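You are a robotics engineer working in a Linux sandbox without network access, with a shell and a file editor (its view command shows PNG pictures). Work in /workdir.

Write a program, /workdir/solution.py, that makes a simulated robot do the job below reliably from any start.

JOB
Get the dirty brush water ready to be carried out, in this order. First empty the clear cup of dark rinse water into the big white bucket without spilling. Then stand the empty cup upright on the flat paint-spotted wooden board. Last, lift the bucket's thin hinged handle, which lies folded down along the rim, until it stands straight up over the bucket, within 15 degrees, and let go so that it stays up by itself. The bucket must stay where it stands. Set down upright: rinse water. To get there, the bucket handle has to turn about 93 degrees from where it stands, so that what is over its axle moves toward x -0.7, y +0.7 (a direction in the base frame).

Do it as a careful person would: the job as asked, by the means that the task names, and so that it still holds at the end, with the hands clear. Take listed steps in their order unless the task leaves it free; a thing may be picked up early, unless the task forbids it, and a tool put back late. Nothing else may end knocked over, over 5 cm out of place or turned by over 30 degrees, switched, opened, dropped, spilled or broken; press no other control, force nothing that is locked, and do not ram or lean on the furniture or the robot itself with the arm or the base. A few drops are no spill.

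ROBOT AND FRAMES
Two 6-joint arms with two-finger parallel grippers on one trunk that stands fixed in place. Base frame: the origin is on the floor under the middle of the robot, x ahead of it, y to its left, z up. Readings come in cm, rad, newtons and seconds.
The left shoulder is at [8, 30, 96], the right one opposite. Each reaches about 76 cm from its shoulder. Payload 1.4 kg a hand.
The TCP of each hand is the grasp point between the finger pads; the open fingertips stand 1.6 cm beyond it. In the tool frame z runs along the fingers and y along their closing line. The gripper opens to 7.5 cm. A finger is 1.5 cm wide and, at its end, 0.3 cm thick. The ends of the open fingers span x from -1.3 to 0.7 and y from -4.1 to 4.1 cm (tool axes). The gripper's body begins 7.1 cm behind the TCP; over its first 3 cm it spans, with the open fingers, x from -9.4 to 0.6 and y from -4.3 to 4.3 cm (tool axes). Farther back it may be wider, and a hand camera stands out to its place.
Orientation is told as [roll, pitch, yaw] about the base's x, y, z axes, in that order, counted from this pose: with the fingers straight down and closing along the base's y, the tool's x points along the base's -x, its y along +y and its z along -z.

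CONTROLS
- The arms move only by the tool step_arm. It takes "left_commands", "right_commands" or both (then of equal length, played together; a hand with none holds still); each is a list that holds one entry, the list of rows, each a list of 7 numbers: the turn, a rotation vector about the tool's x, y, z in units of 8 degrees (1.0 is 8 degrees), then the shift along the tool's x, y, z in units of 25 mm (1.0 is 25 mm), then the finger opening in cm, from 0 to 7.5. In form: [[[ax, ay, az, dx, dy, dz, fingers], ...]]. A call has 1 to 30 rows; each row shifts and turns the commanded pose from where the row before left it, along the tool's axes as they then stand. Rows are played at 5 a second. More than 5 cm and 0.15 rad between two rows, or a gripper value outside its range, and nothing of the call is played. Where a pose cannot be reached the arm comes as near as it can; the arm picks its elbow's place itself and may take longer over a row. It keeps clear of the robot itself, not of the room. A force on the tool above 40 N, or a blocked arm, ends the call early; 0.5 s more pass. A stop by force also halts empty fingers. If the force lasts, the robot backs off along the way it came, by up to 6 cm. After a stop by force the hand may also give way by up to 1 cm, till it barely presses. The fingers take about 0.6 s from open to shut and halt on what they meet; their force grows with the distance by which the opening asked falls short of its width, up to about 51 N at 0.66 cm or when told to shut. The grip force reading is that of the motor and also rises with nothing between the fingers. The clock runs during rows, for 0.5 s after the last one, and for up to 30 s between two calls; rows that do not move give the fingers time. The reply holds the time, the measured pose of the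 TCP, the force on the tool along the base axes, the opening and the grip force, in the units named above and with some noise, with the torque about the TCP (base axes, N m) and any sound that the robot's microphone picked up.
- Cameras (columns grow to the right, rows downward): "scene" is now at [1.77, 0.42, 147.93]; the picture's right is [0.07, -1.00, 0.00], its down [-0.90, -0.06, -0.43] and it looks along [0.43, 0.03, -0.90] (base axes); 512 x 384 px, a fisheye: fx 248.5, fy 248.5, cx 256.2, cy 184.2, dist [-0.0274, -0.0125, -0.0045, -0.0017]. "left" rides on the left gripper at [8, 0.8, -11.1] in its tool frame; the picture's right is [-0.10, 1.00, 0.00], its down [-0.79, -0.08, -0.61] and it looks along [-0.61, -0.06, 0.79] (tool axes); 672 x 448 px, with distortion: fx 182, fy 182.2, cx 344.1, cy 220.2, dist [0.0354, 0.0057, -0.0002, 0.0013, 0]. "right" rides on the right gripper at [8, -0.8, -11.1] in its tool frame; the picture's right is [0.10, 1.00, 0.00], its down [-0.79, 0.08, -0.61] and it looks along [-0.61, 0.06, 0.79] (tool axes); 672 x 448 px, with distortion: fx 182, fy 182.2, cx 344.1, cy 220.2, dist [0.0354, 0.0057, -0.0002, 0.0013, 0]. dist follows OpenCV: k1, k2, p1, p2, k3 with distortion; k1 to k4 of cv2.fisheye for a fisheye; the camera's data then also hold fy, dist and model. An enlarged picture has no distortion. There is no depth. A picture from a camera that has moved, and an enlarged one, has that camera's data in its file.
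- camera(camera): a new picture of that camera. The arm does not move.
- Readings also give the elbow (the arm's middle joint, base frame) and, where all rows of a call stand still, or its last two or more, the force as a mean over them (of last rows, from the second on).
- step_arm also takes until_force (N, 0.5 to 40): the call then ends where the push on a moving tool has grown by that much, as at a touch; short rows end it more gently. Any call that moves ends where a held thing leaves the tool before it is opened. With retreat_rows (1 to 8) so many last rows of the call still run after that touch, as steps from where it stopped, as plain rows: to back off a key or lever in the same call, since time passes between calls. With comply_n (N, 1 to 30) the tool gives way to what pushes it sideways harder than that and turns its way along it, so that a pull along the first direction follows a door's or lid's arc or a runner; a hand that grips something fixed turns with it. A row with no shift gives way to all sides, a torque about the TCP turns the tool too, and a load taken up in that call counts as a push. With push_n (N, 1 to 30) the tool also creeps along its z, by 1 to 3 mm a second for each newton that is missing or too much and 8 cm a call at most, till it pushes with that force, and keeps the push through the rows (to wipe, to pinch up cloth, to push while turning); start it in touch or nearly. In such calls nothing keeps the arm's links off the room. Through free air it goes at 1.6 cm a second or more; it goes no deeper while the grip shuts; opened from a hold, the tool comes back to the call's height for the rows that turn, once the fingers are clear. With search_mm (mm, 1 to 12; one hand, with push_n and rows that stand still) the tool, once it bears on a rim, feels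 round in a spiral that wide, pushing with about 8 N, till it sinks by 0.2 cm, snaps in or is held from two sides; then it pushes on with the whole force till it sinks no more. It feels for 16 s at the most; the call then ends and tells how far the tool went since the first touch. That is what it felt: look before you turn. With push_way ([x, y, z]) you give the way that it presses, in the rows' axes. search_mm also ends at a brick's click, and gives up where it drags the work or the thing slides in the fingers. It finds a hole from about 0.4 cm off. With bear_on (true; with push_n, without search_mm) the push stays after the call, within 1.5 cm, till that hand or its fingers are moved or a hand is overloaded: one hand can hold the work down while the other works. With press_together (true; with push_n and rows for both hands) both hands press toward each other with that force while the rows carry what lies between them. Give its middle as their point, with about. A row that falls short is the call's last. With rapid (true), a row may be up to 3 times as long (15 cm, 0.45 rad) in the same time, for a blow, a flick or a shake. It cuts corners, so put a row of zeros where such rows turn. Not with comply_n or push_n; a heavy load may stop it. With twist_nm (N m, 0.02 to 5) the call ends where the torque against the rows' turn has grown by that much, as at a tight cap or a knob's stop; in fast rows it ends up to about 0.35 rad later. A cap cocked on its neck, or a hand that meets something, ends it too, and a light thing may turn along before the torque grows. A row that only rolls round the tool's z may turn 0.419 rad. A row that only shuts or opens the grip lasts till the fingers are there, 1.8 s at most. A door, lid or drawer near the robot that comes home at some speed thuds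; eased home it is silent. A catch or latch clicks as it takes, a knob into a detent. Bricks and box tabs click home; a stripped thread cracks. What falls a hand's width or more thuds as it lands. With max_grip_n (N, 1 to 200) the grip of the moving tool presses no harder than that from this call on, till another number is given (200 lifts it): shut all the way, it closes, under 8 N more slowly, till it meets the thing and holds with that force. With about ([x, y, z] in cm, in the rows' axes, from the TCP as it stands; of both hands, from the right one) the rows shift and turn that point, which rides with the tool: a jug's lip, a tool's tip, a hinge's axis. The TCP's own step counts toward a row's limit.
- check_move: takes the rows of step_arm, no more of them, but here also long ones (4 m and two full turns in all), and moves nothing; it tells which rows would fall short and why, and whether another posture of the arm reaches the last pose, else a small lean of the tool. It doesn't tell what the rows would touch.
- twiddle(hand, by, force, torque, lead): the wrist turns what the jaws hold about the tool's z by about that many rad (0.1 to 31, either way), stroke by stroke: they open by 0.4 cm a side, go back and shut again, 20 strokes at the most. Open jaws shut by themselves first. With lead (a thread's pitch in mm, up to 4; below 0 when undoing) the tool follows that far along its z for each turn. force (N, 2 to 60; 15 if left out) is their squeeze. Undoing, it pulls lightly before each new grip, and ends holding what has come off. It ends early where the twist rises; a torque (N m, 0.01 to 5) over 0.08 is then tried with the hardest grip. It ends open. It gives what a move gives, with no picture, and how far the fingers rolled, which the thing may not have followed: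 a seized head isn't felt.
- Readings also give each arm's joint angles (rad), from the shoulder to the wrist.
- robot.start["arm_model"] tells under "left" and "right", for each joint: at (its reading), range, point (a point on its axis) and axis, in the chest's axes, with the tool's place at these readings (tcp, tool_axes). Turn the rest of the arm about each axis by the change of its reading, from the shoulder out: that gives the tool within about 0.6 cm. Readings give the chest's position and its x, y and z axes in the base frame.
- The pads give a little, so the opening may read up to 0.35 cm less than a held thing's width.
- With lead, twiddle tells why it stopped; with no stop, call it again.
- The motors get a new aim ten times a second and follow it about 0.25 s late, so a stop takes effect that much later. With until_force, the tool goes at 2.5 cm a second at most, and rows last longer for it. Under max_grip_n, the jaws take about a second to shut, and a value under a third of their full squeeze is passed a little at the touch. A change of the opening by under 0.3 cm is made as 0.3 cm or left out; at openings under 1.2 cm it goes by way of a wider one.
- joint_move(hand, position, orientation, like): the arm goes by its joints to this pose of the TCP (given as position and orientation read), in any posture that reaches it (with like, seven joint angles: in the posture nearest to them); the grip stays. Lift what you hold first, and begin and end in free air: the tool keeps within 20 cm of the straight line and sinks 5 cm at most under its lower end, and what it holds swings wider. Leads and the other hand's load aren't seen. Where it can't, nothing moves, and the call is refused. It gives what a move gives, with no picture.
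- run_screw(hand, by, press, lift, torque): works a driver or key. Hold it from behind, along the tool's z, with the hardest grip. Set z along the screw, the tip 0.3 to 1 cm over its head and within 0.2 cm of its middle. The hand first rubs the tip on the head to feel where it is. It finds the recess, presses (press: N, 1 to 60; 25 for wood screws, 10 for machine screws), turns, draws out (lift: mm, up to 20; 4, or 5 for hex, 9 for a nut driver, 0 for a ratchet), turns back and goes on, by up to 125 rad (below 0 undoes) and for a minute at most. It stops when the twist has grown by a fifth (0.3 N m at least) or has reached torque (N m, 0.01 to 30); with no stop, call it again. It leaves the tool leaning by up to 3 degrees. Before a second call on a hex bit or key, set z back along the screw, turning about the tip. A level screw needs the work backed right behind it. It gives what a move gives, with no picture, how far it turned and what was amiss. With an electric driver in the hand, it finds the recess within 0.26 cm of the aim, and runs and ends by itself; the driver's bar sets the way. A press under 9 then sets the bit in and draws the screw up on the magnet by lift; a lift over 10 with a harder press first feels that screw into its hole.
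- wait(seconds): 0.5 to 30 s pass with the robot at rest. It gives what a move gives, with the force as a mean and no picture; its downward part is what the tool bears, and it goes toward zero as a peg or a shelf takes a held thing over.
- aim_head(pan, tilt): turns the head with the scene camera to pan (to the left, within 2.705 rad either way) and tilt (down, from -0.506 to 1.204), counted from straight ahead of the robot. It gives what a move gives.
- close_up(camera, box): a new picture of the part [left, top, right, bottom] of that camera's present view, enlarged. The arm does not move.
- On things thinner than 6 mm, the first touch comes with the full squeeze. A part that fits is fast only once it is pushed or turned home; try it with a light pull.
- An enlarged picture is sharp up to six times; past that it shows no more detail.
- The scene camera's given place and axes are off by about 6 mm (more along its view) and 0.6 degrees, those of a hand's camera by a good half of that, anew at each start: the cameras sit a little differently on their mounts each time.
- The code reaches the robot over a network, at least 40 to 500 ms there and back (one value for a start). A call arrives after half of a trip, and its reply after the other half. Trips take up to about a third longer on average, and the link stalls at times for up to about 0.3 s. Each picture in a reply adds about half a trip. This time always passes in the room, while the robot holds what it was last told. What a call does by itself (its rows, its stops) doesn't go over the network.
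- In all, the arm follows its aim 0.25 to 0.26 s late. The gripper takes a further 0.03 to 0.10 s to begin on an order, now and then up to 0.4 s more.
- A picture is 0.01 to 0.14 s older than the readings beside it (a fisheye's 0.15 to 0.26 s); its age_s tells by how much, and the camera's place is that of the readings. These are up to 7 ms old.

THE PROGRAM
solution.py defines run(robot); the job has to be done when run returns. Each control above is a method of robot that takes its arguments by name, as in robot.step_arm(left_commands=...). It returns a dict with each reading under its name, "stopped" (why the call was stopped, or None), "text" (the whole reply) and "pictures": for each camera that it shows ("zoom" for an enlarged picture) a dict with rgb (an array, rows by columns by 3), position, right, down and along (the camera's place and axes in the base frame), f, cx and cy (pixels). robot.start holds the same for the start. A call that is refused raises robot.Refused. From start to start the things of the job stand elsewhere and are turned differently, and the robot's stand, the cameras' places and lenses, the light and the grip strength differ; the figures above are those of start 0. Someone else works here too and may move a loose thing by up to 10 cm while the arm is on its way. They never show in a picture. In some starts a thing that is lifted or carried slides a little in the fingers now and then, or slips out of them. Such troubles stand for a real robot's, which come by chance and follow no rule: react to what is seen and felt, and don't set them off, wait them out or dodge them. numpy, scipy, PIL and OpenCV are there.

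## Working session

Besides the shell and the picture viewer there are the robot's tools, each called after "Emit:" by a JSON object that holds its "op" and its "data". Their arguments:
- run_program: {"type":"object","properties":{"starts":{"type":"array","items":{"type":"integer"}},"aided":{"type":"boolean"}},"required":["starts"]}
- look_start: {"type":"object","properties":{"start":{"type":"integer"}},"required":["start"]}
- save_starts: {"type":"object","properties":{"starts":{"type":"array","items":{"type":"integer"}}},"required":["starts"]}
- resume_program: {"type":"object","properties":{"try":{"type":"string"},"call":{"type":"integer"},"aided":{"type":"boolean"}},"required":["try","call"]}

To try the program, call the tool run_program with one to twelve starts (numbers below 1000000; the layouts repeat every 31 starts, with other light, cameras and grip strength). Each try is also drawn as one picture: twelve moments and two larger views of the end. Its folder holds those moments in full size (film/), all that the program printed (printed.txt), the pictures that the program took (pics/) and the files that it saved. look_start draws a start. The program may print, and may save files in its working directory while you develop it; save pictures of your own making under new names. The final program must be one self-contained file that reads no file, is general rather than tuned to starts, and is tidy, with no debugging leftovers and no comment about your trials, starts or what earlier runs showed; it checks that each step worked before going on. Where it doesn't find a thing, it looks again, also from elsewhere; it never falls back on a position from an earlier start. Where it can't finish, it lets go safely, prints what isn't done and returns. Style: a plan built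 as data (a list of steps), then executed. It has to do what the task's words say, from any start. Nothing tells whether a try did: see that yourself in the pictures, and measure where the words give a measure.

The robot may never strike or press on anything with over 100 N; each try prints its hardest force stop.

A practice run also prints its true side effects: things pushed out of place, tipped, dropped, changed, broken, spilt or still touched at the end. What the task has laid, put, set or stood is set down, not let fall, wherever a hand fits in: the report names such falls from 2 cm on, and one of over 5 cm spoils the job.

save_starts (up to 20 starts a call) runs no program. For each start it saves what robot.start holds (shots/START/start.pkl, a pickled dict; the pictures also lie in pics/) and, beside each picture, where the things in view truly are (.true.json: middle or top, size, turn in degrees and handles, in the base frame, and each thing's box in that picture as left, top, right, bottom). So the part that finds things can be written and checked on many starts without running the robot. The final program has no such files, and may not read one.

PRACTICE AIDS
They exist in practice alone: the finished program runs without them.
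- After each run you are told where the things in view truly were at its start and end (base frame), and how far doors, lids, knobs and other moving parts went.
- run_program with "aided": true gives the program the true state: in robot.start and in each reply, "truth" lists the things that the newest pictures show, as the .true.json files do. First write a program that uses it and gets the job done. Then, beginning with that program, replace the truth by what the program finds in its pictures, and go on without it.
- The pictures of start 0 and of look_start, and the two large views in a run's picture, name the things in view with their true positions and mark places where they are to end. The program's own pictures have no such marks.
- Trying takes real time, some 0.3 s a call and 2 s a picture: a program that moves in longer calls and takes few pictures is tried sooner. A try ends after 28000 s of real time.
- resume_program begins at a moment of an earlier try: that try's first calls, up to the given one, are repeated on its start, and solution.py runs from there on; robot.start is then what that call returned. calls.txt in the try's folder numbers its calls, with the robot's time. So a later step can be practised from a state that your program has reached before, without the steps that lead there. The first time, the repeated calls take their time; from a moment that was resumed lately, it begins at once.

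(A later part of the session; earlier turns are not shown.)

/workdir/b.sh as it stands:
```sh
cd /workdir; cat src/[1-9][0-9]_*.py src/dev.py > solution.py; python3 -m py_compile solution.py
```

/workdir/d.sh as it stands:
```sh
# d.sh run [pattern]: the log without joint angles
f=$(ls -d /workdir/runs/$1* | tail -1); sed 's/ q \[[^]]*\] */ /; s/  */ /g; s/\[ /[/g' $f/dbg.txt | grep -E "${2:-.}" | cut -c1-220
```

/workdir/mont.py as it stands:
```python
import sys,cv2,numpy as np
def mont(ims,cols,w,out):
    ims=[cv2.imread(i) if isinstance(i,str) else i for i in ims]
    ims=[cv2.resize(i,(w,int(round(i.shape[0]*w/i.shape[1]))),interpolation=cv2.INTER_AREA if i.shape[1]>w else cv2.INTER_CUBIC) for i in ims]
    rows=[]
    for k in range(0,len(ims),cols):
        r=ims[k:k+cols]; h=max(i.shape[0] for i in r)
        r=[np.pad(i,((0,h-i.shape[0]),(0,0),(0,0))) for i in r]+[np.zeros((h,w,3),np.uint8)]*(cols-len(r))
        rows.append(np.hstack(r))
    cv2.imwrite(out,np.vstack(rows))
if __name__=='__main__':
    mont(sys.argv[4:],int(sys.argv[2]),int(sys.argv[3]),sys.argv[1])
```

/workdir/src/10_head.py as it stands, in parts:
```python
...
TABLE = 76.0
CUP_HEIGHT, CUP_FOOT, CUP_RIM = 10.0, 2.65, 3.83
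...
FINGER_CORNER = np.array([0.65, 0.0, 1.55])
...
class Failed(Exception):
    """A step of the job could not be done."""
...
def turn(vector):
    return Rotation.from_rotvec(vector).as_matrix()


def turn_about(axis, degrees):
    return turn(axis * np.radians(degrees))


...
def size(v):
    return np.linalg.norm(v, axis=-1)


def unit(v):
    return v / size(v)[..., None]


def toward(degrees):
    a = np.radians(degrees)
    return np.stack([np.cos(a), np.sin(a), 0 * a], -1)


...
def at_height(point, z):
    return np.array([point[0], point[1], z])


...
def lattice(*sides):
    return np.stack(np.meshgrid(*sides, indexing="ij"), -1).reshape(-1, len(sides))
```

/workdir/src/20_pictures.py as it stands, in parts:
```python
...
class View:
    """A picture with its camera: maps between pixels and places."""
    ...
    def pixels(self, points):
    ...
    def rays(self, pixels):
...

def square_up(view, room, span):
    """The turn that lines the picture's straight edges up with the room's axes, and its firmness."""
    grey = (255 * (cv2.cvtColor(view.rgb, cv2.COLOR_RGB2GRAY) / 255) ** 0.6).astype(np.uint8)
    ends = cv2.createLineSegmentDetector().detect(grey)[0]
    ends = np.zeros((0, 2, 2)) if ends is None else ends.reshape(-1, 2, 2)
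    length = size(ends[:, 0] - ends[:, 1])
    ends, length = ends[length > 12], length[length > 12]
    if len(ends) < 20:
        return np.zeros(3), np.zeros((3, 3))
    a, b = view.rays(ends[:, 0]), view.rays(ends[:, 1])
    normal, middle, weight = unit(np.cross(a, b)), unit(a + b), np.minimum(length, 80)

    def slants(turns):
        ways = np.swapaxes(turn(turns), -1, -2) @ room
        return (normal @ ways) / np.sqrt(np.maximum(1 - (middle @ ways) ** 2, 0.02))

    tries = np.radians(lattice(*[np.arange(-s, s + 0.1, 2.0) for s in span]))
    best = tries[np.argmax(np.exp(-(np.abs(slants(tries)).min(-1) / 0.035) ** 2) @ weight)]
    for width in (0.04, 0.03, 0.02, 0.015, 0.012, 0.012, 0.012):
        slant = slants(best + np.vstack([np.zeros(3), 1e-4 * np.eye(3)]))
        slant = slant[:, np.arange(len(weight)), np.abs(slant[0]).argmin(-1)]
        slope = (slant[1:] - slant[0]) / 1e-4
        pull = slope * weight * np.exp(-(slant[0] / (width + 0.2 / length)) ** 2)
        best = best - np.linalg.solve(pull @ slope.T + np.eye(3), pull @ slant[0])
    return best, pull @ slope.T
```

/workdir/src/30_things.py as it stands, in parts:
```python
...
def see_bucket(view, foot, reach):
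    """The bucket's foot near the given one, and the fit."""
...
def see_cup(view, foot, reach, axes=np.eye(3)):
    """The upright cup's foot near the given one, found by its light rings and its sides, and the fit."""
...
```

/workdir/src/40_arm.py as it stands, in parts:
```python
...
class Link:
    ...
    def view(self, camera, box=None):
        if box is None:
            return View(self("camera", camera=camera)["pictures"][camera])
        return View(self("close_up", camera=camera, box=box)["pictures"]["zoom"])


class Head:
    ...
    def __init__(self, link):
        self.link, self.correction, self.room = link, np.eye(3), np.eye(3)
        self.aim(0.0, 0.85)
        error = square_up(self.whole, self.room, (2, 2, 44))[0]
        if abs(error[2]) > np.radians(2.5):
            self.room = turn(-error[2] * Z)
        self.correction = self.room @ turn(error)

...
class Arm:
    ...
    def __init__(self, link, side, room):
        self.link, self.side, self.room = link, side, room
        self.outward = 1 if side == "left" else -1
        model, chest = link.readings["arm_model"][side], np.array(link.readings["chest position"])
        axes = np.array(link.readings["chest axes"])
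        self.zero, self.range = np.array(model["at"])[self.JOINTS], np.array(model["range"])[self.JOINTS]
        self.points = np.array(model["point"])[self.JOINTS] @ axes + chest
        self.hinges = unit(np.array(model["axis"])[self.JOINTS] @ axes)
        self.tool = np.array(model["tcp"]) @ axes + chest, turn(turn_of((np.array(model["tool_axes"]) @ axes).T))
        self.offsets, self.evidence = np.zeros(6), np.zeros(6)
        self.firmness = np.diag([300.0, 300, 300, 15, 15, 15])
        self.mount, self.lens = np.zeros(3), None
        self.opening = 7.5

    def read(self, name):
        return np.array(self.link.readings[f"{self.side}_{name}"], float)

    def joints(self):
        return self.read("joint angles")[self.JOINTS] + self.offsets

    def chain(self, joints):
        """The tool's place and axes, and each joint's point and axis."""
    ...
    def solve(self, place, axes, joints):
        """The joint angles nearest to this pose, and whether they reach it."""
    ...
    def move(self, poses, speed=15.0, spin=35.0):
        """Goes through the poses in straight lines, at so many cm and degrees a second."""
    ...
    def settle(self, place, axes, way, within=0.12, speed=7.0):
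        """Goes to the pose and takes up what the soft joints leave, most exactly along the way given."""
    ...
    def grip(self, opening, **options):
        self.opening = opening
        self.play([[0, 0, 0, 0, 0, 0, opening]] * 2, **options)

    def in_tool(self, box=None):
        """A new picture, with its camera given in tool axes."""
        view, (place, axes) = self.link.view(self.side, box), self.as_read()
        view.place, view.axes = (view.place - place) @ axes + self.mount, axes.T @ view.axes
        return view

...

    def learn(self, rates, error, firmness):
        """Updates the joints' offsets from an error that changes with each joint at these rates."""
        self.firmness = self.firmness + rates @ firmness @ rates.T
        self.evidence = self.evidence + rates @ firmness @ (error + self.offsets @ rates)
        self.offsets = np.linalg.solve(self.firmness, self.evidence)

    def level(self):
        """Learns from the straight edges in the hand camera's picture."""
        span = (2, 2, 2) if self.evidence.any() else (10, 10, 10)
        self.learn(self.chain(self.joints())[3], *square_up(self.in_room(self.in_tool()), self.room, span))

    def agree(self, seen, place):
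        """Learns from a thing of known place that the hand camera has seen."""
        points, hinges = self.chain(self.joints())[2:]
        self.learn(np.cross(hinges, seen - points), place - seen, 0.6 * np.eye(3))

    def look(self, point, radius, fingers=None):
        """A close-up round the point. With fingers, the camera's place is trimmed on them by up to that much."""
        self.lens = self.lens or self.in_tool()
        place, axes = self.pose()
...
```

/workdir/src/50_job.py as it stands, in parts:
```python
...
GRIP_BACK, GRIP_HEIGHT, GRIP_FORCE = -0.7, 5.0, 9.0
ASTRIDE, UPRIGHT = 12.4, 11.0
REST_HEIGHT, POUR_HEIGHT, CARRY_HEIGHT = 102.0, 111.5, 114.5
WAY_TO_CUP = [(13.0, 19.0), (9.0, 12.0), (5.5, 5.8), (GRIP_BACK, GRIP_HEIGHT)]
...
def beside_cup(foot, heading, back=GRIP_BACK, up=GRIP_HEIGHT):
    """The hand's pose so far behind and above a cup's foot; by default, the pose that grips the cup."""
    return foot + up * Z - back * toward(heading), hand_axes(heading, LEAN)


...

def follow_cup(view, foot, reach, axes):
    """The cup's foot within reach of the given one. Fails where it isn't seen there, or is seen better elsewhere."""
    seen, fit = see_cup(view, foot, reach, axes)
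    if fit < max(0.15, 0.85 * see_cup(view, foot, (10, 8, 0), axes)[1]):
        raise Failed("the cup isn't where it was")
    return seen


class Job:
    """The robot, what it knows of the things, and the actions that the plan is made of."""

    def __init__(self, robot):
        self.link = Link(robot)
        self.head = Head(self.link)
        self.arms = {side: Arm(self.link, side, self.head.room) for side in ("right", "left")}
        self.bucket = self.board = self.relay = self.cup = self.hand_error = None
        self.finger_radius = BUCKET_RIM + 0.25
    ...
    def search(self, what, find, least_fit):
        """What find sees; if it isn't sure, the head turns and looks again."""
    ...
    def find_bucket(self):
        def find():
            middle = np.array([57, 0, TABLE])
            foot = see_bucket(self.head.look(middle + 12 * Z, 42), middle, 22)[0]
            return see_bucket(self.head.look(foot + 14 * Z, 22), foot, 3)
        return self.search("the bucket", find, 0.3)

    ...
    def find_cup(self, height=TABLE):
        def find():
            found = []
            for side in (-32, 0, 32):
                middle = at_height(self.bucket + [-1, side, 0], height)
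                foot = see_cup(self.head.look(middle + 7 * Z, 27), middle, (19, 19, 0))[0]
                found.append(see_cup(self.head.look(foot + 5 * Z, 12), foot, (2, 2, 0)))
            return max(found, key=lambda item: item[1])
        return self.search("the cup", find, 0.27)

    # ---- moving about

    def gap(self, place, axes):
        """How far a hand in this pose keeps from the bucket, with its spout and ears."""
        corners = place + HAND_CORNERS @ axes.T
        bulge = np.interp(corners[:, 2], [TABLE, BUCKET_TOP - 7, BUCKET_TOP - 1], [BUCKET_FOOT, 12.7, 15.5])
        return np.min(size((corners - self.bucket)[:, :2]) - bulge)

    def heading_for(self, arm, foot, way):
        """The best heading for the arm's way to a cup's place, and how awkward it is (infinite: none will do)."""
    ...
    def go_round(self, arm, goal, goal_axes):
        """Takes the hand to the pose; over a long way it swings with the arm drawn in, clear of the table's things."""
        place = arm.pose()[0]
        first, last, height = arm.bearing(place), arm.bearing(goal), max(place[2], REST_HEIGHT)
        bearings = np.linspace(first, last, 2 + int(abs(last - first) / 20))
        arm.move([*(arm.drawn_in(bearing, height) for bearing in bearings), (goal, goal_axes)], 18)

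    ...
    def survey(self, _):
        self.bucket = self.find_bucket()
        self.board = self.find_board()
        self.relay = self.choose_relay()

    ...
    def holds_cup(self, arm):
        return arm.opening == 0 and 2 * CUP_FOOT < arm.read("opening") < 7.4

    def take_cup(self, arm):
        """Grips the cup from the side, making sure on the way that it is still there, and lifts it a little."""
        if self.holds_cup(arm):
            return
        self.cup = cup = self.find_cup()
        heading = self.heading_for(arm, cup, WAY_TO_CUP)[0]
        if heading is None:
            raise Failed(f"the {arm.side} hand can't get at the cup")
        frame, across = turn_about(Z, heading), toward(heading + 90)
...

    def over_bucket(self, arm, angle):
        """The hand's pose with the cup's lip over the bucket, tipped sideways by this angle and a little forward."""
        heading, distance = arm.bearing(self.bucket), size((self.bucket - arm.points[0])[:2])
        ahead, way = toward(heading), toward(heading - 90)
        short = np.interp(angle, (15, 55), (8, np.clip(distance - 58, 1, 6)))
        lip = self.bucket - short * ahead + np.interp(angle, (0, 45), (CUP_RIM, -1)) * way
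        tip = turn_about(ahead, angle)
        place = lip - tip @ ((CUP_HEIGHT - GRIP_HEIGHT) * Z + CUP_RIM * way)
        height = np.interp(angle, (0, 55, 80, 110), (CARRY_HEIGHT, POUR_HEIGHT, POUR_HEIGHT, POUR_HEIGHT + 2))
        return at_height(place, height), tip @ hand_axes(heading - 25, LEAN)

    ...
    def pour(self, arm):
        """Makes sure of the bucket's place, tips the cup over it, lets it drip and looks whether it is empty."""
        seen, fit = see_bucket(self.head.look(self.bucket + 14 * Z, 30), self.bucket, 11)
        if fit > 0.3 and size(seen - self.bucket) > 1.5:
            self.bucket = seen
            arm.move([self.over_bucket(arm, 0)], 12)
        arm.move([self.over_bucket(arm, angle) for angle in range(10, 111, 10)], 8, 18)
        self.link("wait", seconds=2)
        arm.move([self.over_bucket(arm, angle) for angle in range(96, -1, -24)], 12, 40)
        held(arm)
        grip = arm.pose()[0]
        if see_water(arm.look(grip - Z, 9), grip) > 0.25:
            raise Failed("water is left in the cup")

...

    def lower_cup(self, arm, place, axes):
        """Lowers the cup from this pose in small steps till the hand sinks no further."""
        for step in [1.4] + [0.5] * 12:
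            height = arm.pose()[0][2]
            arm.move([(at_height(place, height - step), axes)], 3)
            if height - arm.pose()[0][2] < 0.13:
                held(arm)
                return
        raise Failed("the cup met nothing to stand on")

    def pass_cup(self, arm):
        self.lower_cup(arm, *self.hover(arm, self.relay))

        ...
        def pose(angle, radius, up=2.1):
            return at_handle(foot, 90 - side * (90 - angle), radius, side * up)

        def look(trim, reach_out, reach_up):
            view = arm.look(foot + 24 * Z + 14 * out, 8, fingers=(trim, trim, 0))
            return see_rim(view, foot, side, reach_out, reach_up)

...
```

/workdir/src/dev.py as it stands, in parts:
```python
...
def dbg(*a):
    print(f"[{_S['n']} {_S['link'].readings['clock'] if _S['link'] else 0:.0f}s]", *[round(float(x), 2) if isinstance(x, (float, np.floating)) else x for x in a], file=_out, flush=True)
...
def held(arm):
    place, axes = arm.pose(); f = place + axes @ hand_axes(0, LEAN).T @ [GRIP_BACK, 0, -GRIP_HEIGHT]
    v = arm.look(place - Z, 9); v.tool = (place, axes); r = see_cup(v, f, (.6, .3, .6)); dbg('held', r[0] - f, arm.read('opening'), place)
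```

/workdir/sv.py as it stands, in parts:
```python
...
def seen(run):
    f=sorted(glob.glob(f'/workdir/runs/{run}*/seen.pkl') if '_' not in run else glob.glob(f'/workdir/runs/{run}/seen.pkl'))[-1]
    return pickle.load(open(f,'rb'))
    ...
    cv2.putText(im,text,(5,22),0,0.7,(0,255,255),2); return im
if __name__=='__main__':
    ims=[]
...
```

View /workdir/v/a.png

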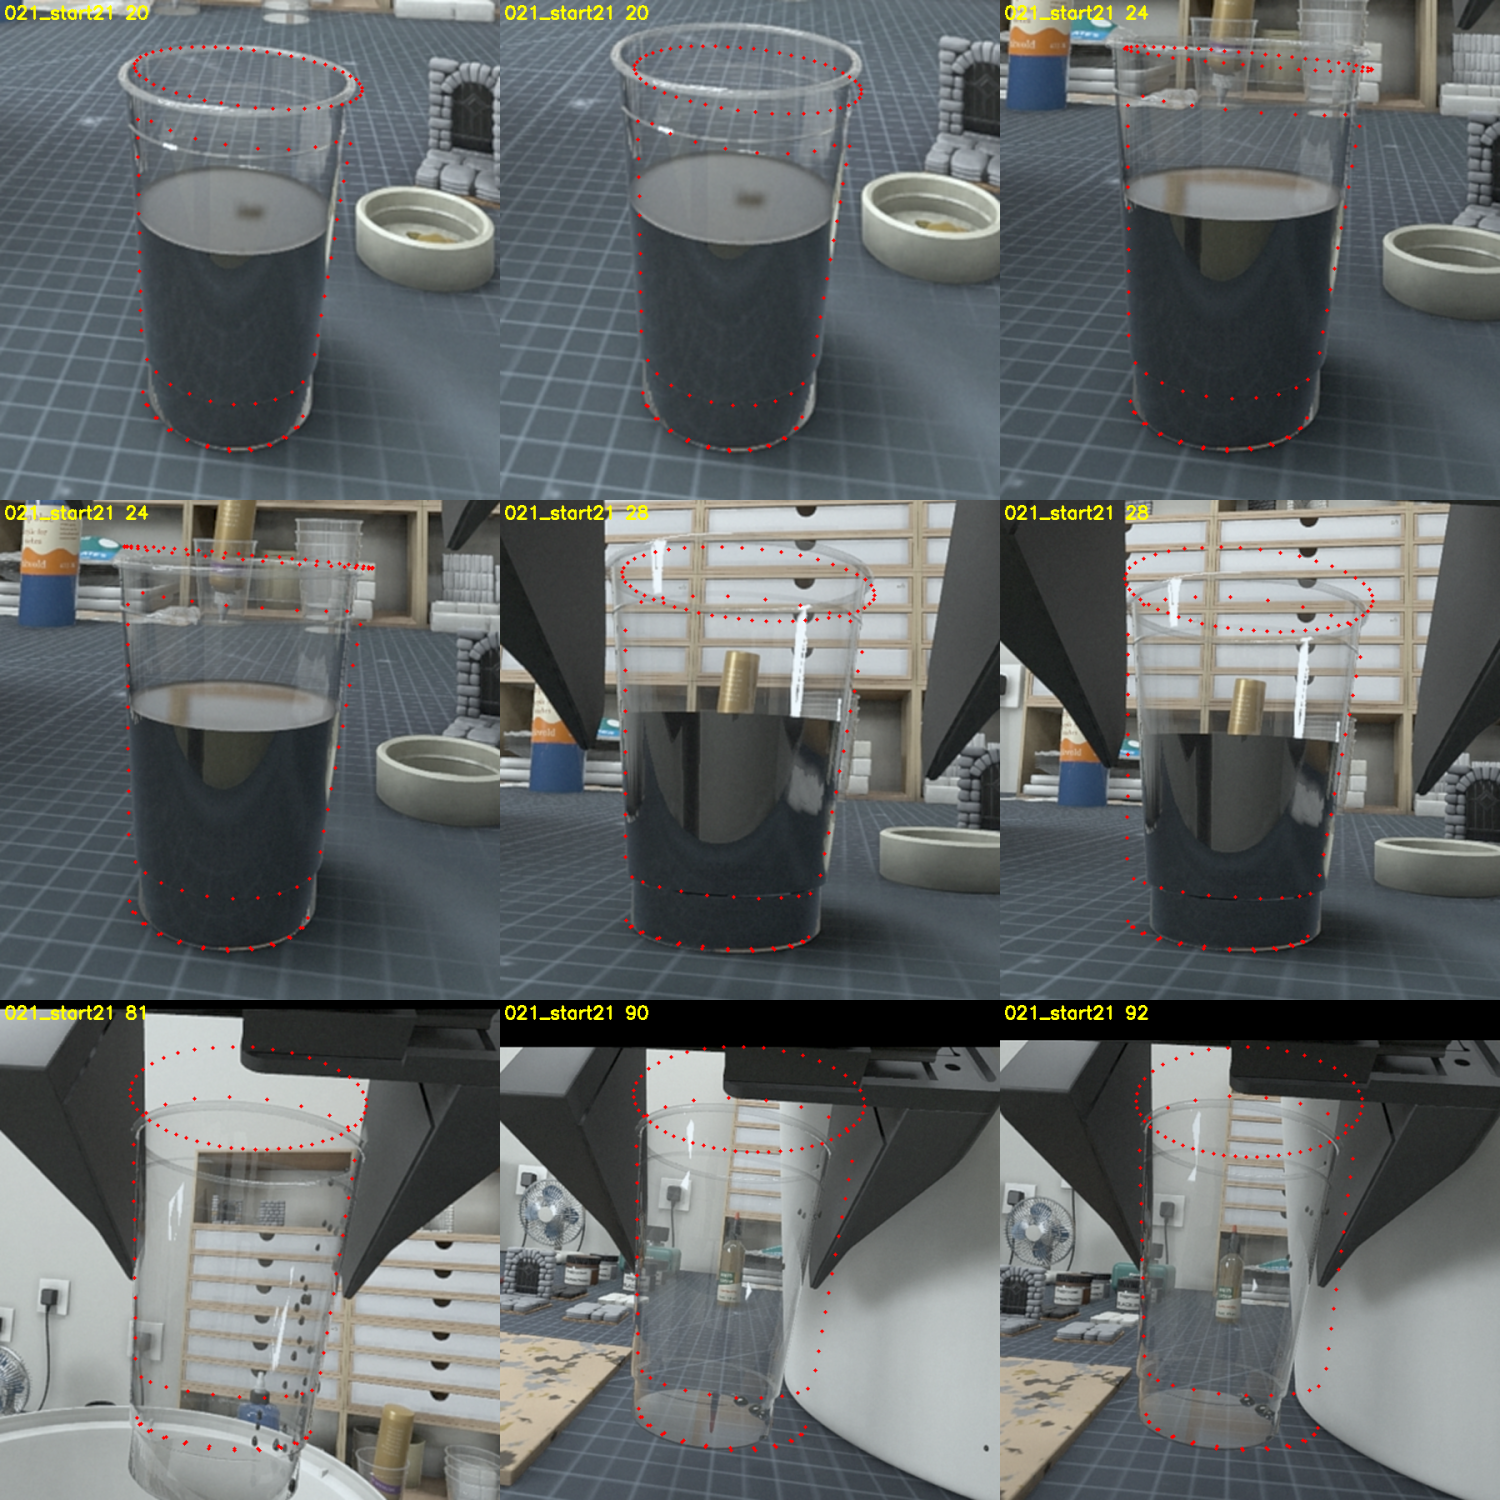

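```bash
cd /workdir && ls runs/021_start21/pics | grep -v json | grep -E "right|left" | tr '\n' ' '; cat > t12.py <<'E'
from sv import *
import json
def load(f):
    d=json.load(open(f.replace('.png','.json'))); d['rgb']=cv2.imread(f)[:,:,::-1]; return View(d)
if __name__=='__main__':
    for f in sorted(glob.glob('/workdir/runs/021_start21/pics/*_right.png')+glob.glob('/workdir/runs/021_start21/pics/*_left.png')):
        v=load(f)
        for span in (10,2):
            e,F=square_up(v,np.eye(3),(span,)*3); print(f[-16:],span,np.degrees(e),np.linalg.eigvalsh(F).round(),end=' | ')
        print()
E
python3 t12.py; cat runs/021_start21/pics/$(ls runs/021_start21/pics | grep right.json | head -1) | head -c 600
```

```text
000_left.png 000_right.png 019_right.png 020_right.png 044_right.png 067_right.png 123_left.png 124_left.png 147_left.png ics/000_left.png 10 [ 0.68  2.81 -0.37] [ 424.  770. 2580.] | ics/000_left.png 2 [ 1.62  2.85 -0.13] [ 518.  953. 2549.] | 
cs/000_right.png 10 [-1.53  3.21 -4.46] [ 664.  911. 2402.] | cs/000_right.png 2 [ 2.73  2.95 -3.33] [ 557.  978. 2367.] | 
cs/019_right.png 10 [-0.43  1.75 -2.51] [1001. 1546. 3350.] | cs/019_right.png 2 [-0.43  1.75 -2.51] [1001. 1546. 3350.] | 
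cs/020_right.png 10 [-0.36  1.51 -2.89] [ 692. 1542. 2373.] | cs/020_right.png 2 [-0.36  1.51 -2.89] [ 692. 1542. 2373.] | 
cs/044_right.png 10 [3.06 3.28 1.42] [ 539. 1652. 2549.] | cs/044_right.png 2 [ 2.47  2.57 -0.76] [ 739. 1344. 2145.] | 
cs/067_right.png 10 [2.75 3.22 1.24] [ 521. 1637. 2898.] | cs/067_right.png 2 [2.92 3.12 0.63] [ 453. 1623. 2825.] | 
ics/123_left.png 10 [0.46 4.07 1.13] [ 875. 1750. 2351.] | ics/123_left.png 2 [0.43 3.68 1.18] [1243. 2055. 2342.] | 
ics/124_left.png 10 [0.55 4.24 1.01] [ 908. 2028. 2507.] | ics/124_left.png 2 [0.55 4.22 1.02] [ 901. 2004. 2501.] | 
ics/147_left.png 10 [1.33 2.89 1.72] [ 865. 2039. 3837.] | ics/147_left.png 2 [1.34 2.88 1.73] [ 865. 2044. 3839.] | 
{"position": [31.85, -31.0, 99.49], "right": [-0.098, 0.9952, -0.0077], "down": [0.781, 0.0816, 0.6192], "along": [0.6169, 0.0547, -0.7852], "f": 182.0, "cx": 344.1, "cy": 220.2, "fy": 182.2, "dist": [0.0354, 0.0057, -0.0002, 0.0013, 0], "model": "radial", "age_s": 0.039}
```

```bash
cd /workdir && cat > t13.py <<'E'
from t12 import *
def segs(view):
    grey = (255 * (cv2.cvtColor(view.rgb, cv2.COLOR_RGB2GRAY) / 255) ** 0.6).astype(np.uint8)
    ends = cv2.createLineSegmentDetector().detect(grey)[0].reshape(-1,2,2)
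    length = size(ends[:, 0] - ends[:, 1]); return ends[length>12],length[length>12]
def draw(v,e):
    ends,length=segs(v); a,b=v.rays(ends[:,0]),v.rays(ends[:,1]); n,m=unit(np.cross(a,b)),unit(a+b)
    ways=turn(np.radians(e)).T; s=np.abs((n@ways)/np.sqrt(np.maximum(1-(m@ways)**2,.02)))
    im=v.rgb[:,:,::-1].copy()
    for E,si,l in zip(ends,s,length):
        c=[(0,0,255),(0,200,0),(255,0,0)][si.argmin()] if si.min()<0.012+0.2/l else (0,255,255)
        cv2.line(im,tuple(E[0].astype(int)),tuple(E[1].astype(int)),c,1,cv2.LINE_AA)
    print(e,[ (np.exp(-(s.min(1)/w)**2)@np.minimum(length,80)).round() for w in (0.035,0.02,0.012,0.008)])
    return im[::-1,::-1]
if __name__=='__main__':
    v=load('/workdir/runs/021_start21/pics/019_right.png')
    cv2.imwrite('v/a.png',np.hstack([draw(v,[-0.43,1.75,-2.51]),draw(v,[3,3.2,1.3])]))
E
python3 t13.py
```

```text
[-0.43, 1.75, -2.51] [np.float64(3649.0), np.float64(2715.0), np.float64(2026.0), np.float64(1594.0)]
[3, 3.2, 1.3] [np.float64(3996.0), np.float64(3174.0), np.float64(2501.0), np.float64(2002.0)]
```

View /workdir/v/a.png

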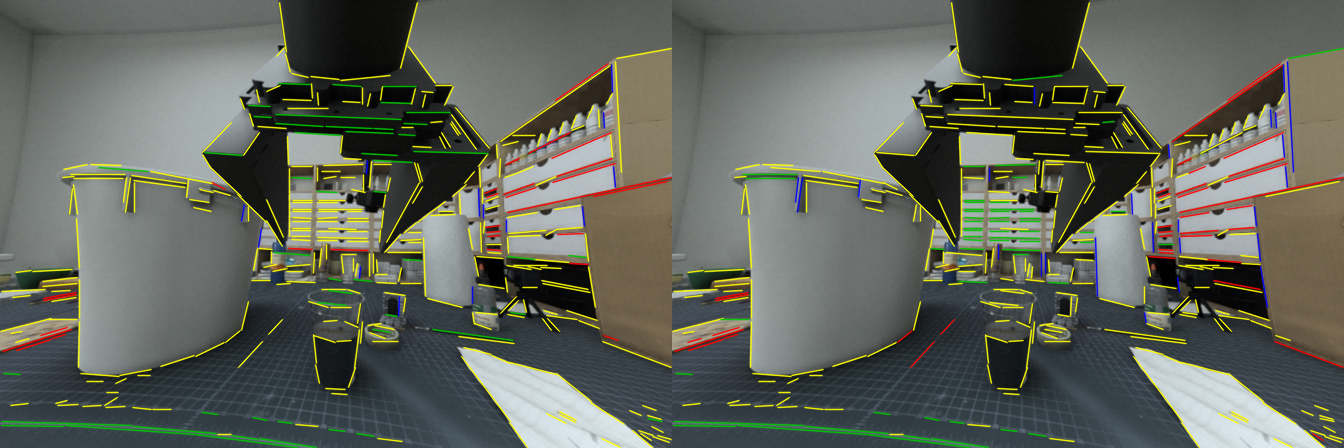

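```bash
cd /workdir && cat > t14.py <<'E'
from t13 import *
CAM=dict(left=([8,.8,-11.1],[[-.1,1,0],[-.79,-.08,-.61],[-.61,-.06,.79]]),right=([8,-.8,-11.1],[[.1,1,0],[-.79,.08,-.61],[-.61,.06,.79]]))
def sq(view, side, span=10, mask=True, starts=6, widths=(0.025,0.02,0.015,0.012,0.012,0.012), minlen=12):
    ends,length=segs(view)
    a, b = view.rays(ends[:, 0]), view.rays(ends[:, 1])
    if mask:
        p,A=map(np.array,CAM[side]); r=unit(a+b)@view.axes@A
        t=(0.7-p[0])/np.minimum(r[:,0],-1e-3); h=p+t[:,None]*r; y,z=np.abs(h[:,1]),h[:,2]
        keep=~((y<7)&(z<2)&((z<-4)|(y>2.6))); a,b,length,ends=a[keep],b[keep],length[keep],ends[keep]
    normal, middle, weight = unit(np.cross(a, b)), unit(a + b), np.minimum(length, 80)
    def slants(turns):
        ways = np.swapaxes(turn(turns), -1, -2)
        return (normal @ ways) / np.sqrt(np.maximum(1 - (middle @ ways) ** 2, 0.02))
    score=lambda t,w: np.exp(-(np.abs(slants(t)).min(-1) / w) ** 2) @ weight
    tries = np.radians(lattice(*[np.arange(-span, span + 0.1, 2.0)]*3))
    res=[]
    for best in tries[np.argsort(-score(tries,0.035))[:starts]]:
        for width in widths:
            slant = slants(best + np.vstack([np.zeros(3), 1e-4 * np.eye(3)]))
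            slant = slant[:, np.arange(len(weight)), np.abs(slant[0]).argmin(-1)]
            slope = (slant[1:] - slant[0]) / 1e-4
            pull = slope * weight * np.exp(-(slant[0] / (width + 0.2 / length)) ** 2)
            best = best - np.linalg.solve(pull @ slope.T + np.eye(3), pull @ slant[0])
        res.append(best)
    res=np.array(res); s=score(res,0.012)
    sq.ends=ends
    return np.degrees(res[s.argmax()]), np.degrees(size(res-res[s.argmax()]).max())
if __name__=='__main__':
    for d in sorted(glob.glob('/workdir/runs/02[01]_*')):
        out=[]
        for side in ('right','left'):
            fs=sorted(glob.glob(d+f'/pics/*_{side}.png'))[1:3]; vs=[load(f) for f in fs]
            old=[np.degrees(square_up(v,np.eye(3),(10,)*3)[0]) for v in vs]; new=[sq(v,side) for v in vs]
            out.append(f"{new[0][0].round(1)} old-new {size(old[0]-new[0][0]):.1f} rep {size(old[0]-old[1]):.1f}/{size(new[0][0]-new[1][0]):.1f} spread {new[0][1]:.1f}")
        print(d[-7:],' | '.join(out))
    v=load('/workdir/runs/021_start21/pics/019_right.png'); sq(v,'right'); im=v.rgb[:,:,::-1].copy()
    for E in sq.ends: cv2.line(im,tuple(E[0].astype(int)),tuple(E[1].astype(int)),(0,255,255),1)
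    cv2.imwrite('v/a.png',im[::-1,::-1])
E
python3 t14.py
cat > t15.py <<'E'
import glob,re,sys,numpy as np
np.set_printoptions(precision=1,suppress=True)
for d in sorted(glob.glob(f'/workdir/runs/{sys.argv[1]}_*')):
    L=open(d+'/dbg.txt').read()
    num=lambda s:np.array([float(x) for x in re.findall(r'-?\d+\.?\d*',s)])
    b=num(re.search(r'T:bucket c=\[(.*?)\]',L).group(1)); r=num(re.search(r'relay \[(.*?)\]',L).group(1))
    part=L[L.index('== pass_cup'):L.index('== take_cup left')]
    c=num(re.findall(r'T:cup c=\[(.*?)\]',part)[-1]); print(d.split('start')[1],(c-b-r)[:2],c[2],end='; ')
E
python3 t15.py '02[01]'
```

```text
_start1 [-0.2  0.4  1.3] old-new 0.4 rep 0.0/0.1 spread 0.5 | [1.1 1.5 1.7] old-new 0.1 rep 0.1/0.0 spread 1.7
start12 [-1.1 -1.2 -1.2] old-new 1.3 rep 0.6/0.1 spread 1.0 | [ 1.2  0.4 -1.5] old-new 0.1 rep 0.0/0.1 spread 0.0
_start2 [-0.2 -3.2  1.5] old-new 0.9 rep 0.4/1.1 spread 1.8 | [ 5.3 -0.8 -0.4] old-new 0.3 rep 0.3/0.1 spread 1.8
_start3 [-0.3 -3.4 -3.3] old-new 0.1 rep 0.2/0.2 spread 2.9 | [0.9 2.  1. ] old-new 0.1 rep 0.2/0.1 spread 7.5
_start4 [ 1.3 -2.8 -0.4] old-new 1.9 rep 0.3/0.2 spread 0.3 | [-0.1 -0.2 -1. ] old-new 0.0 rep 0.1/0.3 spread 4.4
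_start5 [ 3.7  0.5 -2.4] old-new 0.8 rep 0.4/0.2 spread 0.3 | [-1.5 -1.4  1.5] old-new 0.0 rep 0.2/0.2 spread 7.3
_start6 [-3.4 -2.9  1. ] old-new 0.1 rep 0.2/0.2 spread 0.9 | [-0.3  3.2 -1.6] old-new 0.1 rep 0.1/0.0 spread 0.5
_start7 [-0.4 -6.   1.4] old-new 0.3 rep 1.9/0.3 spread 3.2 | [ 1.4 -2.7 -0.6] old-new 0.1 rep 0.2/0.5 spread 2.4
start10 [-3.6  0.9  2. ] old-new 0.1 rep 0.2/0.5 spread 0.2 | [ 0.4 -3.3 -1.1] old-new 0.1 rep 0.1/0.1 spread 0.3
start11 [ 1.3 -0.7 -1.1] old-new 0.2 rep 4.8/0.2 spread 1.2 | [-0.8  1.5  0.7] old-new 0.2 rep 0.1/0.1 spread 6.9
start14 [-1.4  2.8  1.6] old-new 0.4 rep 0.2/0.2 spread 3.1 | [-2.   2.4  2.9] old-new 0.0 rep 0.1/0.1 spread 2.3
start15 [-0.2 -1.8 -0.4] old-new 0.2 rep 0.7/0.2 spread 0.4 | [0.  2.9 1.5] old-new 0.0 rep 0.1/0.1 spread 1.4
start16 [-0.5 -0.7  0.9] old-new 1.1 rep 0.1/0.2 spread 0.8 | [-1.5 -2.   1.1] old-new 0.1 rep 0.2/0.2 spread 1.7
start18 [0.6 1.4 1.7] old-new 0.1 rep 0.3/0.2 spread 0.3 | [ 0.5  2.6 -0.3] old-new 0.0 rep 0.1/0.1 spread 1.2
start19 [ 1.8 -1.1 -0.2] old-new 0.8 rep 0.1/0.8 spread 1.4 | [-2.1 -0.6  0.7] old-new 0.0 rep 0.2/0.2 spread 2.9
start20 [-0.9 -3.3 -0.2] old-new 0.2 rep 0.2/0.1 spread 0.2 | [-1.5 -0.8  1.8] old-new 0.4 rep 0.3/0.2 spread 0.5
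start21 [2.8 3.2 1. ] old-new 5.0 rep 0.5/0.2 spread 0.0 | [0.6 4.1 0.9] old-new 0.3 rep 0.2/0.1 spread 1.2
start26 [-1.   1.1  1.1] old-new 0.5 rep 0.2/0.2 spread 0.3 | [-2.   2.4  2.1] old-new 0.1 rep 0.1/0.0 spread 3.5
start27 [ 0.6 -0.4 -3. ] old-new 1.1 rep 0.1/0.1 spread 1.3 | [-0.7  4.7  1.9] old-new 0.4 rep 0.1/0.1 spread 4.0
_start9 [-0.7  1.3  0.4] old-new 0.1 rep 0.2/0.1 spread 0.2 | [-3.1  1.5  1.7] old-new 0.1 rep 0.1/0.1 spread 1.0
1 [ 1.  -0.7] 82.3; 12 [ 0.5 -0.1] 81.2; 2 [-0.5  0.3] 81.1; 3 [-0.3  0.5] 81.2; 4 [ 1.  -0.6] 81.2; 5 [ 0.8 -0.4] 81.3; 6 [ 0.2 -0.8] 81.1; 7 [-0.4 -0.2] 81.0; 10 [ 1.6 -1.1] 81.5; 11 [-0.8  0.3] 81.5; 14 [ 1.  -0.3] 83.7; 15 [ 0.2 -0.1] 81.0; 16 [ 0.9 -0.1] 81.7; 18 [0.7 0.3] 81.2; 19 [-0.1  0. ] 81.0; 20 [ 0.1 -0.1] 81.1; 21 [ 4.1 -0.2] 83.4; 26 [0.3 0.8] 81.1; 27 [ 0.3 -0.1] 81.2; 9 [ 0.7 -0.1] 81.2; 
```

View /workdir/v/a.png

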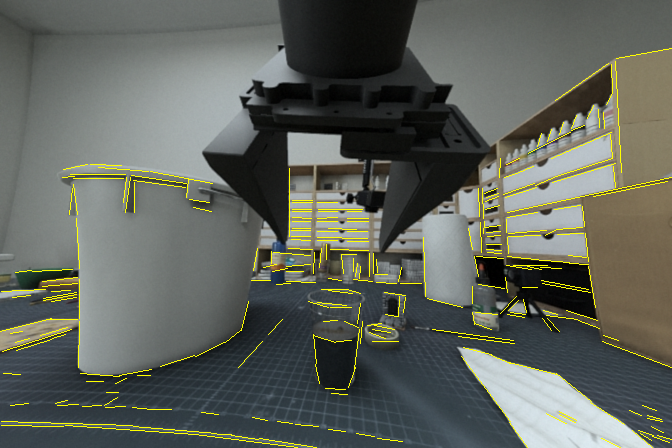

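```bash
cd /workdir && for r in 021_start14 020_start1 021_start15; do sed 's/  */ /g; s/\[ /[/g' runs/$r/dbg.txt | awk '/== pass_cup/{f=1} /== withdraw/{f=0} f' | grep -v held | sed 's/ g [0-9.]* [0-9.]*//' | cut -c1-130; done
```

```text
[45 56s] == pass_cup right
[46 62s] r 21 p [42.14, 7.67, 92.19] F [-3.5, -9.4, -0.6] q [1.02 0.58 1.59 0.26 2.48 0.84] 
[47 63s] r 5 p [48.13, 7.05, 85.55] F [-3.7, -4.5, 1.9] q [0.91 0.79 1.51 0.07 2.41 0.72] 
[48 63s] see_cup [47.75 6.46 80.28] 0.28 T:cup c=[48.4, 6.4, 84.9] t=2 y=-57.0
[49 65s] r 3 p [48.47, 7.2, 84.37] F [-1.7, -1.6, -0.1] q [0.9 0.82 1.5 0.04 2.4 0.72] 
[50 66s] r 1 p [48.76, 7.44, 84.35] F [-0.1, 0.1, 2.3] q [0.9 0.83 1.52 -0.01 2.4 0.71] 
[51 66s] see_cup [48.09 6.89 79.15] 0.26 T:cup c=[49.0, 6.7, 83.7] t=1 y=-56.0
[43 55s] == pass_cup right
[44 60s] r 22 p [37.88, 17.14, 91.63] F [-3.2, -11.1, -1.6] q [1.19 0.91 1. 0.71 2.56 0.99] 
[45 62s] r 5 p [44.6, 15.97, 85.35] F [-5.4, -10.6, 1.2] q [1.07 1.06 0.98 0.47 2.52 0.84] 
[46 63s] r 1 p [44.69, 16.38, 85.13] F [-3.8, -6.2, 0.4] q [1.07 1.08 0.95 0.48 2.52 0.85] 
[47 63s] see_cup [43.63 16.98 80.11] 0.29 T:cup c=[44.2, 16.1, 84.4] t=2 y=121.0
[48 65s] r 3 p [44.46, 16.49, 83.95] F [-2.4, -6.2, 1.7] q [1.07 1.1 0.95 0.47 2.5 0.85] 
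[49 66s] r 1 p [44.52, 16.64, 83.17] F [1.7, 3.2, -0.6] q [1.07 1.1 0.98 0.42 2.5 0.85] 
[50 66s] r 1 p [44.48, 16.57, 83.07] F [-0.4, 0.7, 1.3] q [1.07 1.1 0.98 0.42 2.5 0.85] 
[51 66s] see_cup [43.44 17.18 77.99] 0.26 T:cup c=[44.0, 16.3, 82.3] t=1 y=121.0
[43 51s] == pass_cup right
[44 57s] r 22 p [36.79, 16.81, 89.54] F [-3.3, -9.8, -1.1] q [1.2 0.9 1.08 0.67 2.53 0.98] 
[45 58s] r 5 p [43.69, 16.33, 83.27] F [-3.5, -6.7, 0.8] q [1.08 1.08 1. 0.45 2.48 0.83] 
[46 58s] see_cup [44.12 15.64 80.09] 0.15 T:cup c=[43.3, 16.8, 84.5] t=2 y=-121.0
[47 60s] r 3 p [43.63, 16.62, 82.2] F [-2.6, -5.6, 2.1] q [1.08 1.11 1. 0.43 2.47 0.83] 
[48 61s] r 1 p [43.48, 16.47, 81.58] F [0.2, 1.5, 0.3] q [1.08 1.1 1.03 0.4 2.47 0.82] 
[49 62s] r 1 p [43.31, 16.55, 81.09] F [-3.4, -6.2, 2.5] q [1.08 1.11 1.04 0.38 2.46 0.82] 
[50 62s] r 1 p [43.46, 16.38, 80.64] F [1.8, 6.4, -0.8] q [1.07 1.11 1.04 0.37 2.46 0.83] 
[51 63s] r 1 p [43.33, 16.29, 80.15] F [1.1, 0.8, 0.2] q [1.08 1.12 1.04 0.37 2.47 0.83] 
[52 64s] r 1 p [43.49, 16.32, 79.74] F [-3.7, -5.3, 2.7] q [1.08 1.13 1.04 0.36 2.47 0.83] 
[53 65s] r 1 p [43.61, 16.38, 79.75] F [0.9, 3.2, 2.6] q [1.07 1.13 1.05 0.34 2.48 0.83] 
[54 65s] see_cup [43.02 15.7 76.71] 0.2 T:cup c=[43.2, 16.9, 81.0] t=0 y=-120.0
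```

```bash
cd /workdir && cat > t16.py <<'E'
from sv import *
for d in sorted(glob.glob(f'/workdir/runs/{sys.argv[1]}_*')):
    out=[]
    for n,name,v,a,k,r,t in pickle.load(open(d+'/seen.pkl','rb')):
        if name=='see_cup' and v['place'][2]>140 and tuple(a[1])[0] in(10,11): out.append(f'{n}:{r[1]:.2f}/{size(r[0]-a[0]):.1f}')
        if name=='see_bucket' and a[1]==11: out.append(f'B{r[1]:.2f}/{size(r[0]-a[0]):.1f}')
    print(d[-7:],*out)
E
python3 t16.py 021; sh d.sh 021_start19 "==|FAILED|see_cup" | grep -B4 "FAILED" | cut -c1-130
```

```text
start10 21:0.42/0.0 B0.60/0.1 68:0.41/0.0
start11 21:0.51/0.0 B0.55/0.1 64:0.44/0.0
start14 21:0.35/0.0 B0.59/0.0 66:0.46/0.0
start15 21:0.56/0.0 B0.48/0.2 69:0.43/0.0
start16 21:0.43/0.0 B0.59/0.0 67:0.45/0.0
start18 21:0.44/0.0 B0.52/0.1 68:0.45/0.0
start19 21:0.45/0.0 B0.56/0.0 70:0.46/0.0 87:0.46/0.0
start20 21:0.45/0.1 B0.54/0.0 68:0.45/0.0
start21 21:0.55/0.0 41:0.55/0.0 60:0.55/0.0 B0.50/0.2 107:0.46/0.0 127:0.44/0.0
start26 21:0.45/0.0 B0.44/0.2 69:0.32/0.1
start27 21:0.55/0.0 B0.54/0.2 68:0.43/0.0
_start9 21:0.49/0.0 B0.53/0.1 72:0.46/0.0
[71 105s] see_cup [48.12 11.66 75.92] 0.31 T:cup c=[47.9, 11.9, 81.0] t=0 y=20.0
[71 105s] see_cup [47.98 11.7 76. ] 0.3 T:cup c=[47.9, 11.9, 81.0] t=0 y=20.0
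[74 114s] see_cup [47.09 11.84 76.07] 0.13 T:cup c=[47.6, 8.9, 81.0] t=0 y=20.0
[74 114s] see_cup [54.19 5.6 75.92] 0.23 T:cup c=[47.6, 8.9, 81.0] t=0 y=20.0
[74 114s] FAILED the cup isn't where it was
```

```bash
cd /workdir && python3 - <<'E'
p='src/20_pictures.py'; s=open(p).read()
a=s.index("def square_up")
s=s[:a]+'''def straight_edges(view):
    """The rays through the two ends of each straight edge in the picture, and its length in pixels."""
    grey = (255 * (cv2.cvtColor(view.rgb, cv2.COLOR_RGB2GRAY) / 255) ** 0.6).astype(np.uint8)
    ends = cv2.createLineSegmentDetector().detect(grey)[0]
    if ends is None:
        raise Failed("a camera shows nothing")
    ends = ends.reshape(-1, 2, 2)
    length = size(ends[:, 0] - ends[:, 1])
    return [part[length > 12] for part in (view.rays(ends[:, 0]), view.rays(ends[:, 1]), length)]


def square_up(edges, room, span):
    """The turn, within the span, that lines the straight edges up with the room's axes, and its firmness."""
    a, b, length = edges
    normal, middle, weight = unit(np.cross(a, b)), unit(a + b), np.minimum(length, 80)

    def slants(turns):
        ways = np.swapaxes(turn(turns), -1, -2) @ room
        return (normal @ ways) / np.sqrt(np.maximum(1 - (middle @ ways) ** 2, 0.02))

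    def support(turns, width):
        return np.exp(-(np.abs(slants(turns)).min(-1) / width) ** 2) @ weight

    def refine(best):
        for width in (0.025, 0.02, 0.015, 0.012, 0.012, 0.012):
            slant = slants(best + np.vstack([np.zeros(3), 1e-4 * np.eye(3)]))
            slant = slant[:, np.arange(len(weight)), np.abs(slant[0]).argmin(-1)]
            slope = (slant[1:] - slant[0]) / 1e-4
            pull = slope * weight * np.exp(-(slant[0] / (width + 0.2 / length)) ** 2)
            best = best - np.linalg.solve(pull @ slope.T + np.eye(3), pull @ slant[0])
        return best, pull @ slope.T

    tries = np.radians(lattice(*[np.arange(-s, s + 0.1, 2.0) for s in span]))
    tries = tries[np.argsort(support(tries, 0.035))[-8:]]
    return max(map(refine, tries), key=lambda result: support(result[0], 0.012))

'''
open(p,'w').write(s)

p='src/40_arm.py'; s=open(p).read()
s=s.replace("square_up(self.whole, self.room, (2, 2, 44))[0]","square_up(straight_edges(self.whole), self.room, (2, 2, 44))[0]")
s=s.replace('''        self.offsets, self.evidence = np.zeros(6), np.zeros(6)
        self.firmness = np.diag([300.0, 300, 300, 15, 15, 15])
''','''        self.forget()
''')
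s=s.replace('''    def learn(self, rates''','''    def forget(self):
        """Takes the joints' offsets as zero, more firmly at the shoulder and elbow than at the wrist."""
        self.offsets, self.evidence = np.zeros(6), np.zeros(6)
        self.firmness = np.diag([300.0, 300, 300, 15, 15, 15])

    def learn(self, rates''')
a=s.index("    def level(self):"); b=s.index("    def agree")
s=s[:a]+'''    def level(self):
        """Learns afresh from the straight edges in the hand camera's picture, leaving out the hand's own."""
        self.forget()
        view = self.in_tool()
        a, b, length = straight_edges(view)
        sight = unit(a + b)
        x, y, z = (view.place + sight * (FINGER_CORNER[0] - view.place[0]) / np.minimum(sight[:, :1], -1e-3)).T
        keep = (np.abs(y) > 7) | (z > 2) | ((np.abs(y) < 2.6) & (z > -4))
        axes = self.pose()[1]
        edges = a[keep] @ axes.T, b[keep] @ axes.T, length[keep]
        self.learn(self.chain(self.joints())[3], *square_up(edges, self.room, (10, 10, 10)))

'''.replace("x, y, z = (","_, y, z = (")+s[b:]
open(p,'w').write(s)

p='src/50_job.py'; s=open(p).read()
a=s.index("def follow_cup"); b=s.index("class Job:")
s=s[:a]+s[b:]
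s=s.replace('''    # ---- moving about
''','''    def watch_cup(self):
        seen, fit = see_cup(self.head.look(self.cup + 5 * Z, 16), self.cup, (11, 11, 0))
        if fit > CUP_FIT and size(seen - self.cup) > 0.8:
            raise Failed("the cup has moved")

    # ---- moving about
''')
s=s.replace('self.search("the cup", find, 0.27)','self.search("the cup", find, CUP_FIT)')
s=s.replace("ASTRIDE, UPRIGHT = 12.4, 11.0\n","CUP_FIT = 0.27\nASTRIDE, UPRIGHT = 12.4, 11.0\n")
a=s.index("    def take_cup(self, arm):"); b=s.index("    def over_bucket")
s=s[:a]+'''    def sight_cup(self, arm, foot, reach, heading, fingers=None):
        """The cup's foot as the hand's camera sees it, once the head has seen that the cup hasn't moved."""
        view = arm.look(foot + 6 * Z, 9 if fingers else 11, fingers)
        self.watch_cup()
        seen, fit = see_cup(view, foot, reach, turn_about(Z, heading))
        if fit < 0.16:
            raise Failed(f"the {arm.side} hand's camera doesn't show the cup")
        return seen

    def take_cup(self, arm):
        """Grips the cup from the side, making sure on the way that it is still there, and lifts it a little."""
        if self.holds_cup(arm):
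            return
        self.cup = cup = self.find_cup()
        heading = self.heading_for(arm, cup, WAY_TO_CUP)[0]
        if heading is None:
            raise Failed(f"the {arm.side} hand can't get at the cup")
        across = toward(heading + 90)
        self.go_round(arm, *beside_cup(cup, heading, *WAY_TO_CUP[0]))
        arm.level()
        arm.look(arm.pose()[0], 7, fingers=(1.3, 1.3, 1.3))
        arm.agree(self.sight_cup(arm, cup, (3, 3, 2), heading) + CUP_HEIGHT * Z, cup + CUP_HEIGHT * Z)
        foot = self.sight_cup(arm, cup, (2, 2, 1.5), heading)
        for stage in WAY_TO_CUP[1:-1]:
            arm.settle(*beside_cup(foot, heading, *stage), across)
            aside = (self.sight_cup(arm, foot, (0.5, 1.5, 0.5), heading, fingers=(0.3, 0.3, 0)) - foot) @ across
            if abs(aside) > 1:
                raise Failed("the hand isn't in line with the cup")
            foot = foot + aside * across
        self.hand_error = at_height(foot - cup, 0) @ turn_about(Z, heading)
        arm.settle(*beside_cup(foot, heading), across)
        arm.grip(0, max_grip_n=GRIP_FORCE)
        if self.holds_cup(arm):
            place, axes = arm.pose()
            arm.move([(place + 3.5 * Z - toward(heading), axes)], 4)
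        if not self.holds_cup(arm):
            raise Failed("the cup isn't in the hand")

'''+s[b:]
a=s.index("        seen, fit = see_bucket(self.head.look(self.bucket + 14 * Z, 30)"); b=s.index('        self.link("wait", seconds=2)')
s=s[:a]+'''        self.bucket = self.find_bucket()
        arm.move([self.over_bucket(arm, angle) for angle in range(0, 111, 10)], 8, 18)
'''+s[b:]
a=s.index("    def lower_cup"); b=s.index("    def pass_cup")
s=s[:a]+'''    def lower_cup(self, arm, place, axes):
        """Lowers the cup from this pose in small steps till, twice running, the hand sinks no further."""
        heights = [arm.pose()[0][2]]
        while heights[-1] > TABLE + GRIP_HEIGHT - 2.5:
            arm.move([(at_height(place, heights[-1] - 0.85), axes)], 3)
            heights.append(arm.pose()[0][2])
            if len(heights) > 2 and heights[-3] - heights[-1] < 0.35:
                held(arm)
                return
        raise Failed("the cup met nothing to stand on")

'''+s[b:]
open(p,'w').write(s)
E
sh b.sh; cat > t17.py <<'E'
from t12 import *
for d in sorted(glob.glob('/workdir/runs/021_*')):
    f=sorted(glob.glob(d+'/pics/*_scene.png'))[1:3]
    print(d[-3:],*[np.degrees(square_up(straight_edges(load(g)),np.eye(3),(2,2,44))[0]) for g in f])
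E
python3 t17.py
```

```text
t10 [ 0.12 -0.38  0.33]
t11 [ 0.22 -0.36  0.29]
t14 [ 0.07 -0.1   0.36]
t15 [-0.03  0.28 -0.52]
t16 [-0.3  -0.52 -0.16]
t18 [-0.56 -0.37  0.  ]
t19 [0.45 0.03 0.42]
t20 [0.09 0.34 0.11]
t21 [-0.05 -0.65  0.17]
t26 [ 0.12  0.09 -0.05]
t27 [ 0.31  0.02 -0.17]
rt9 [-0.58  0.2  -0.46]
```

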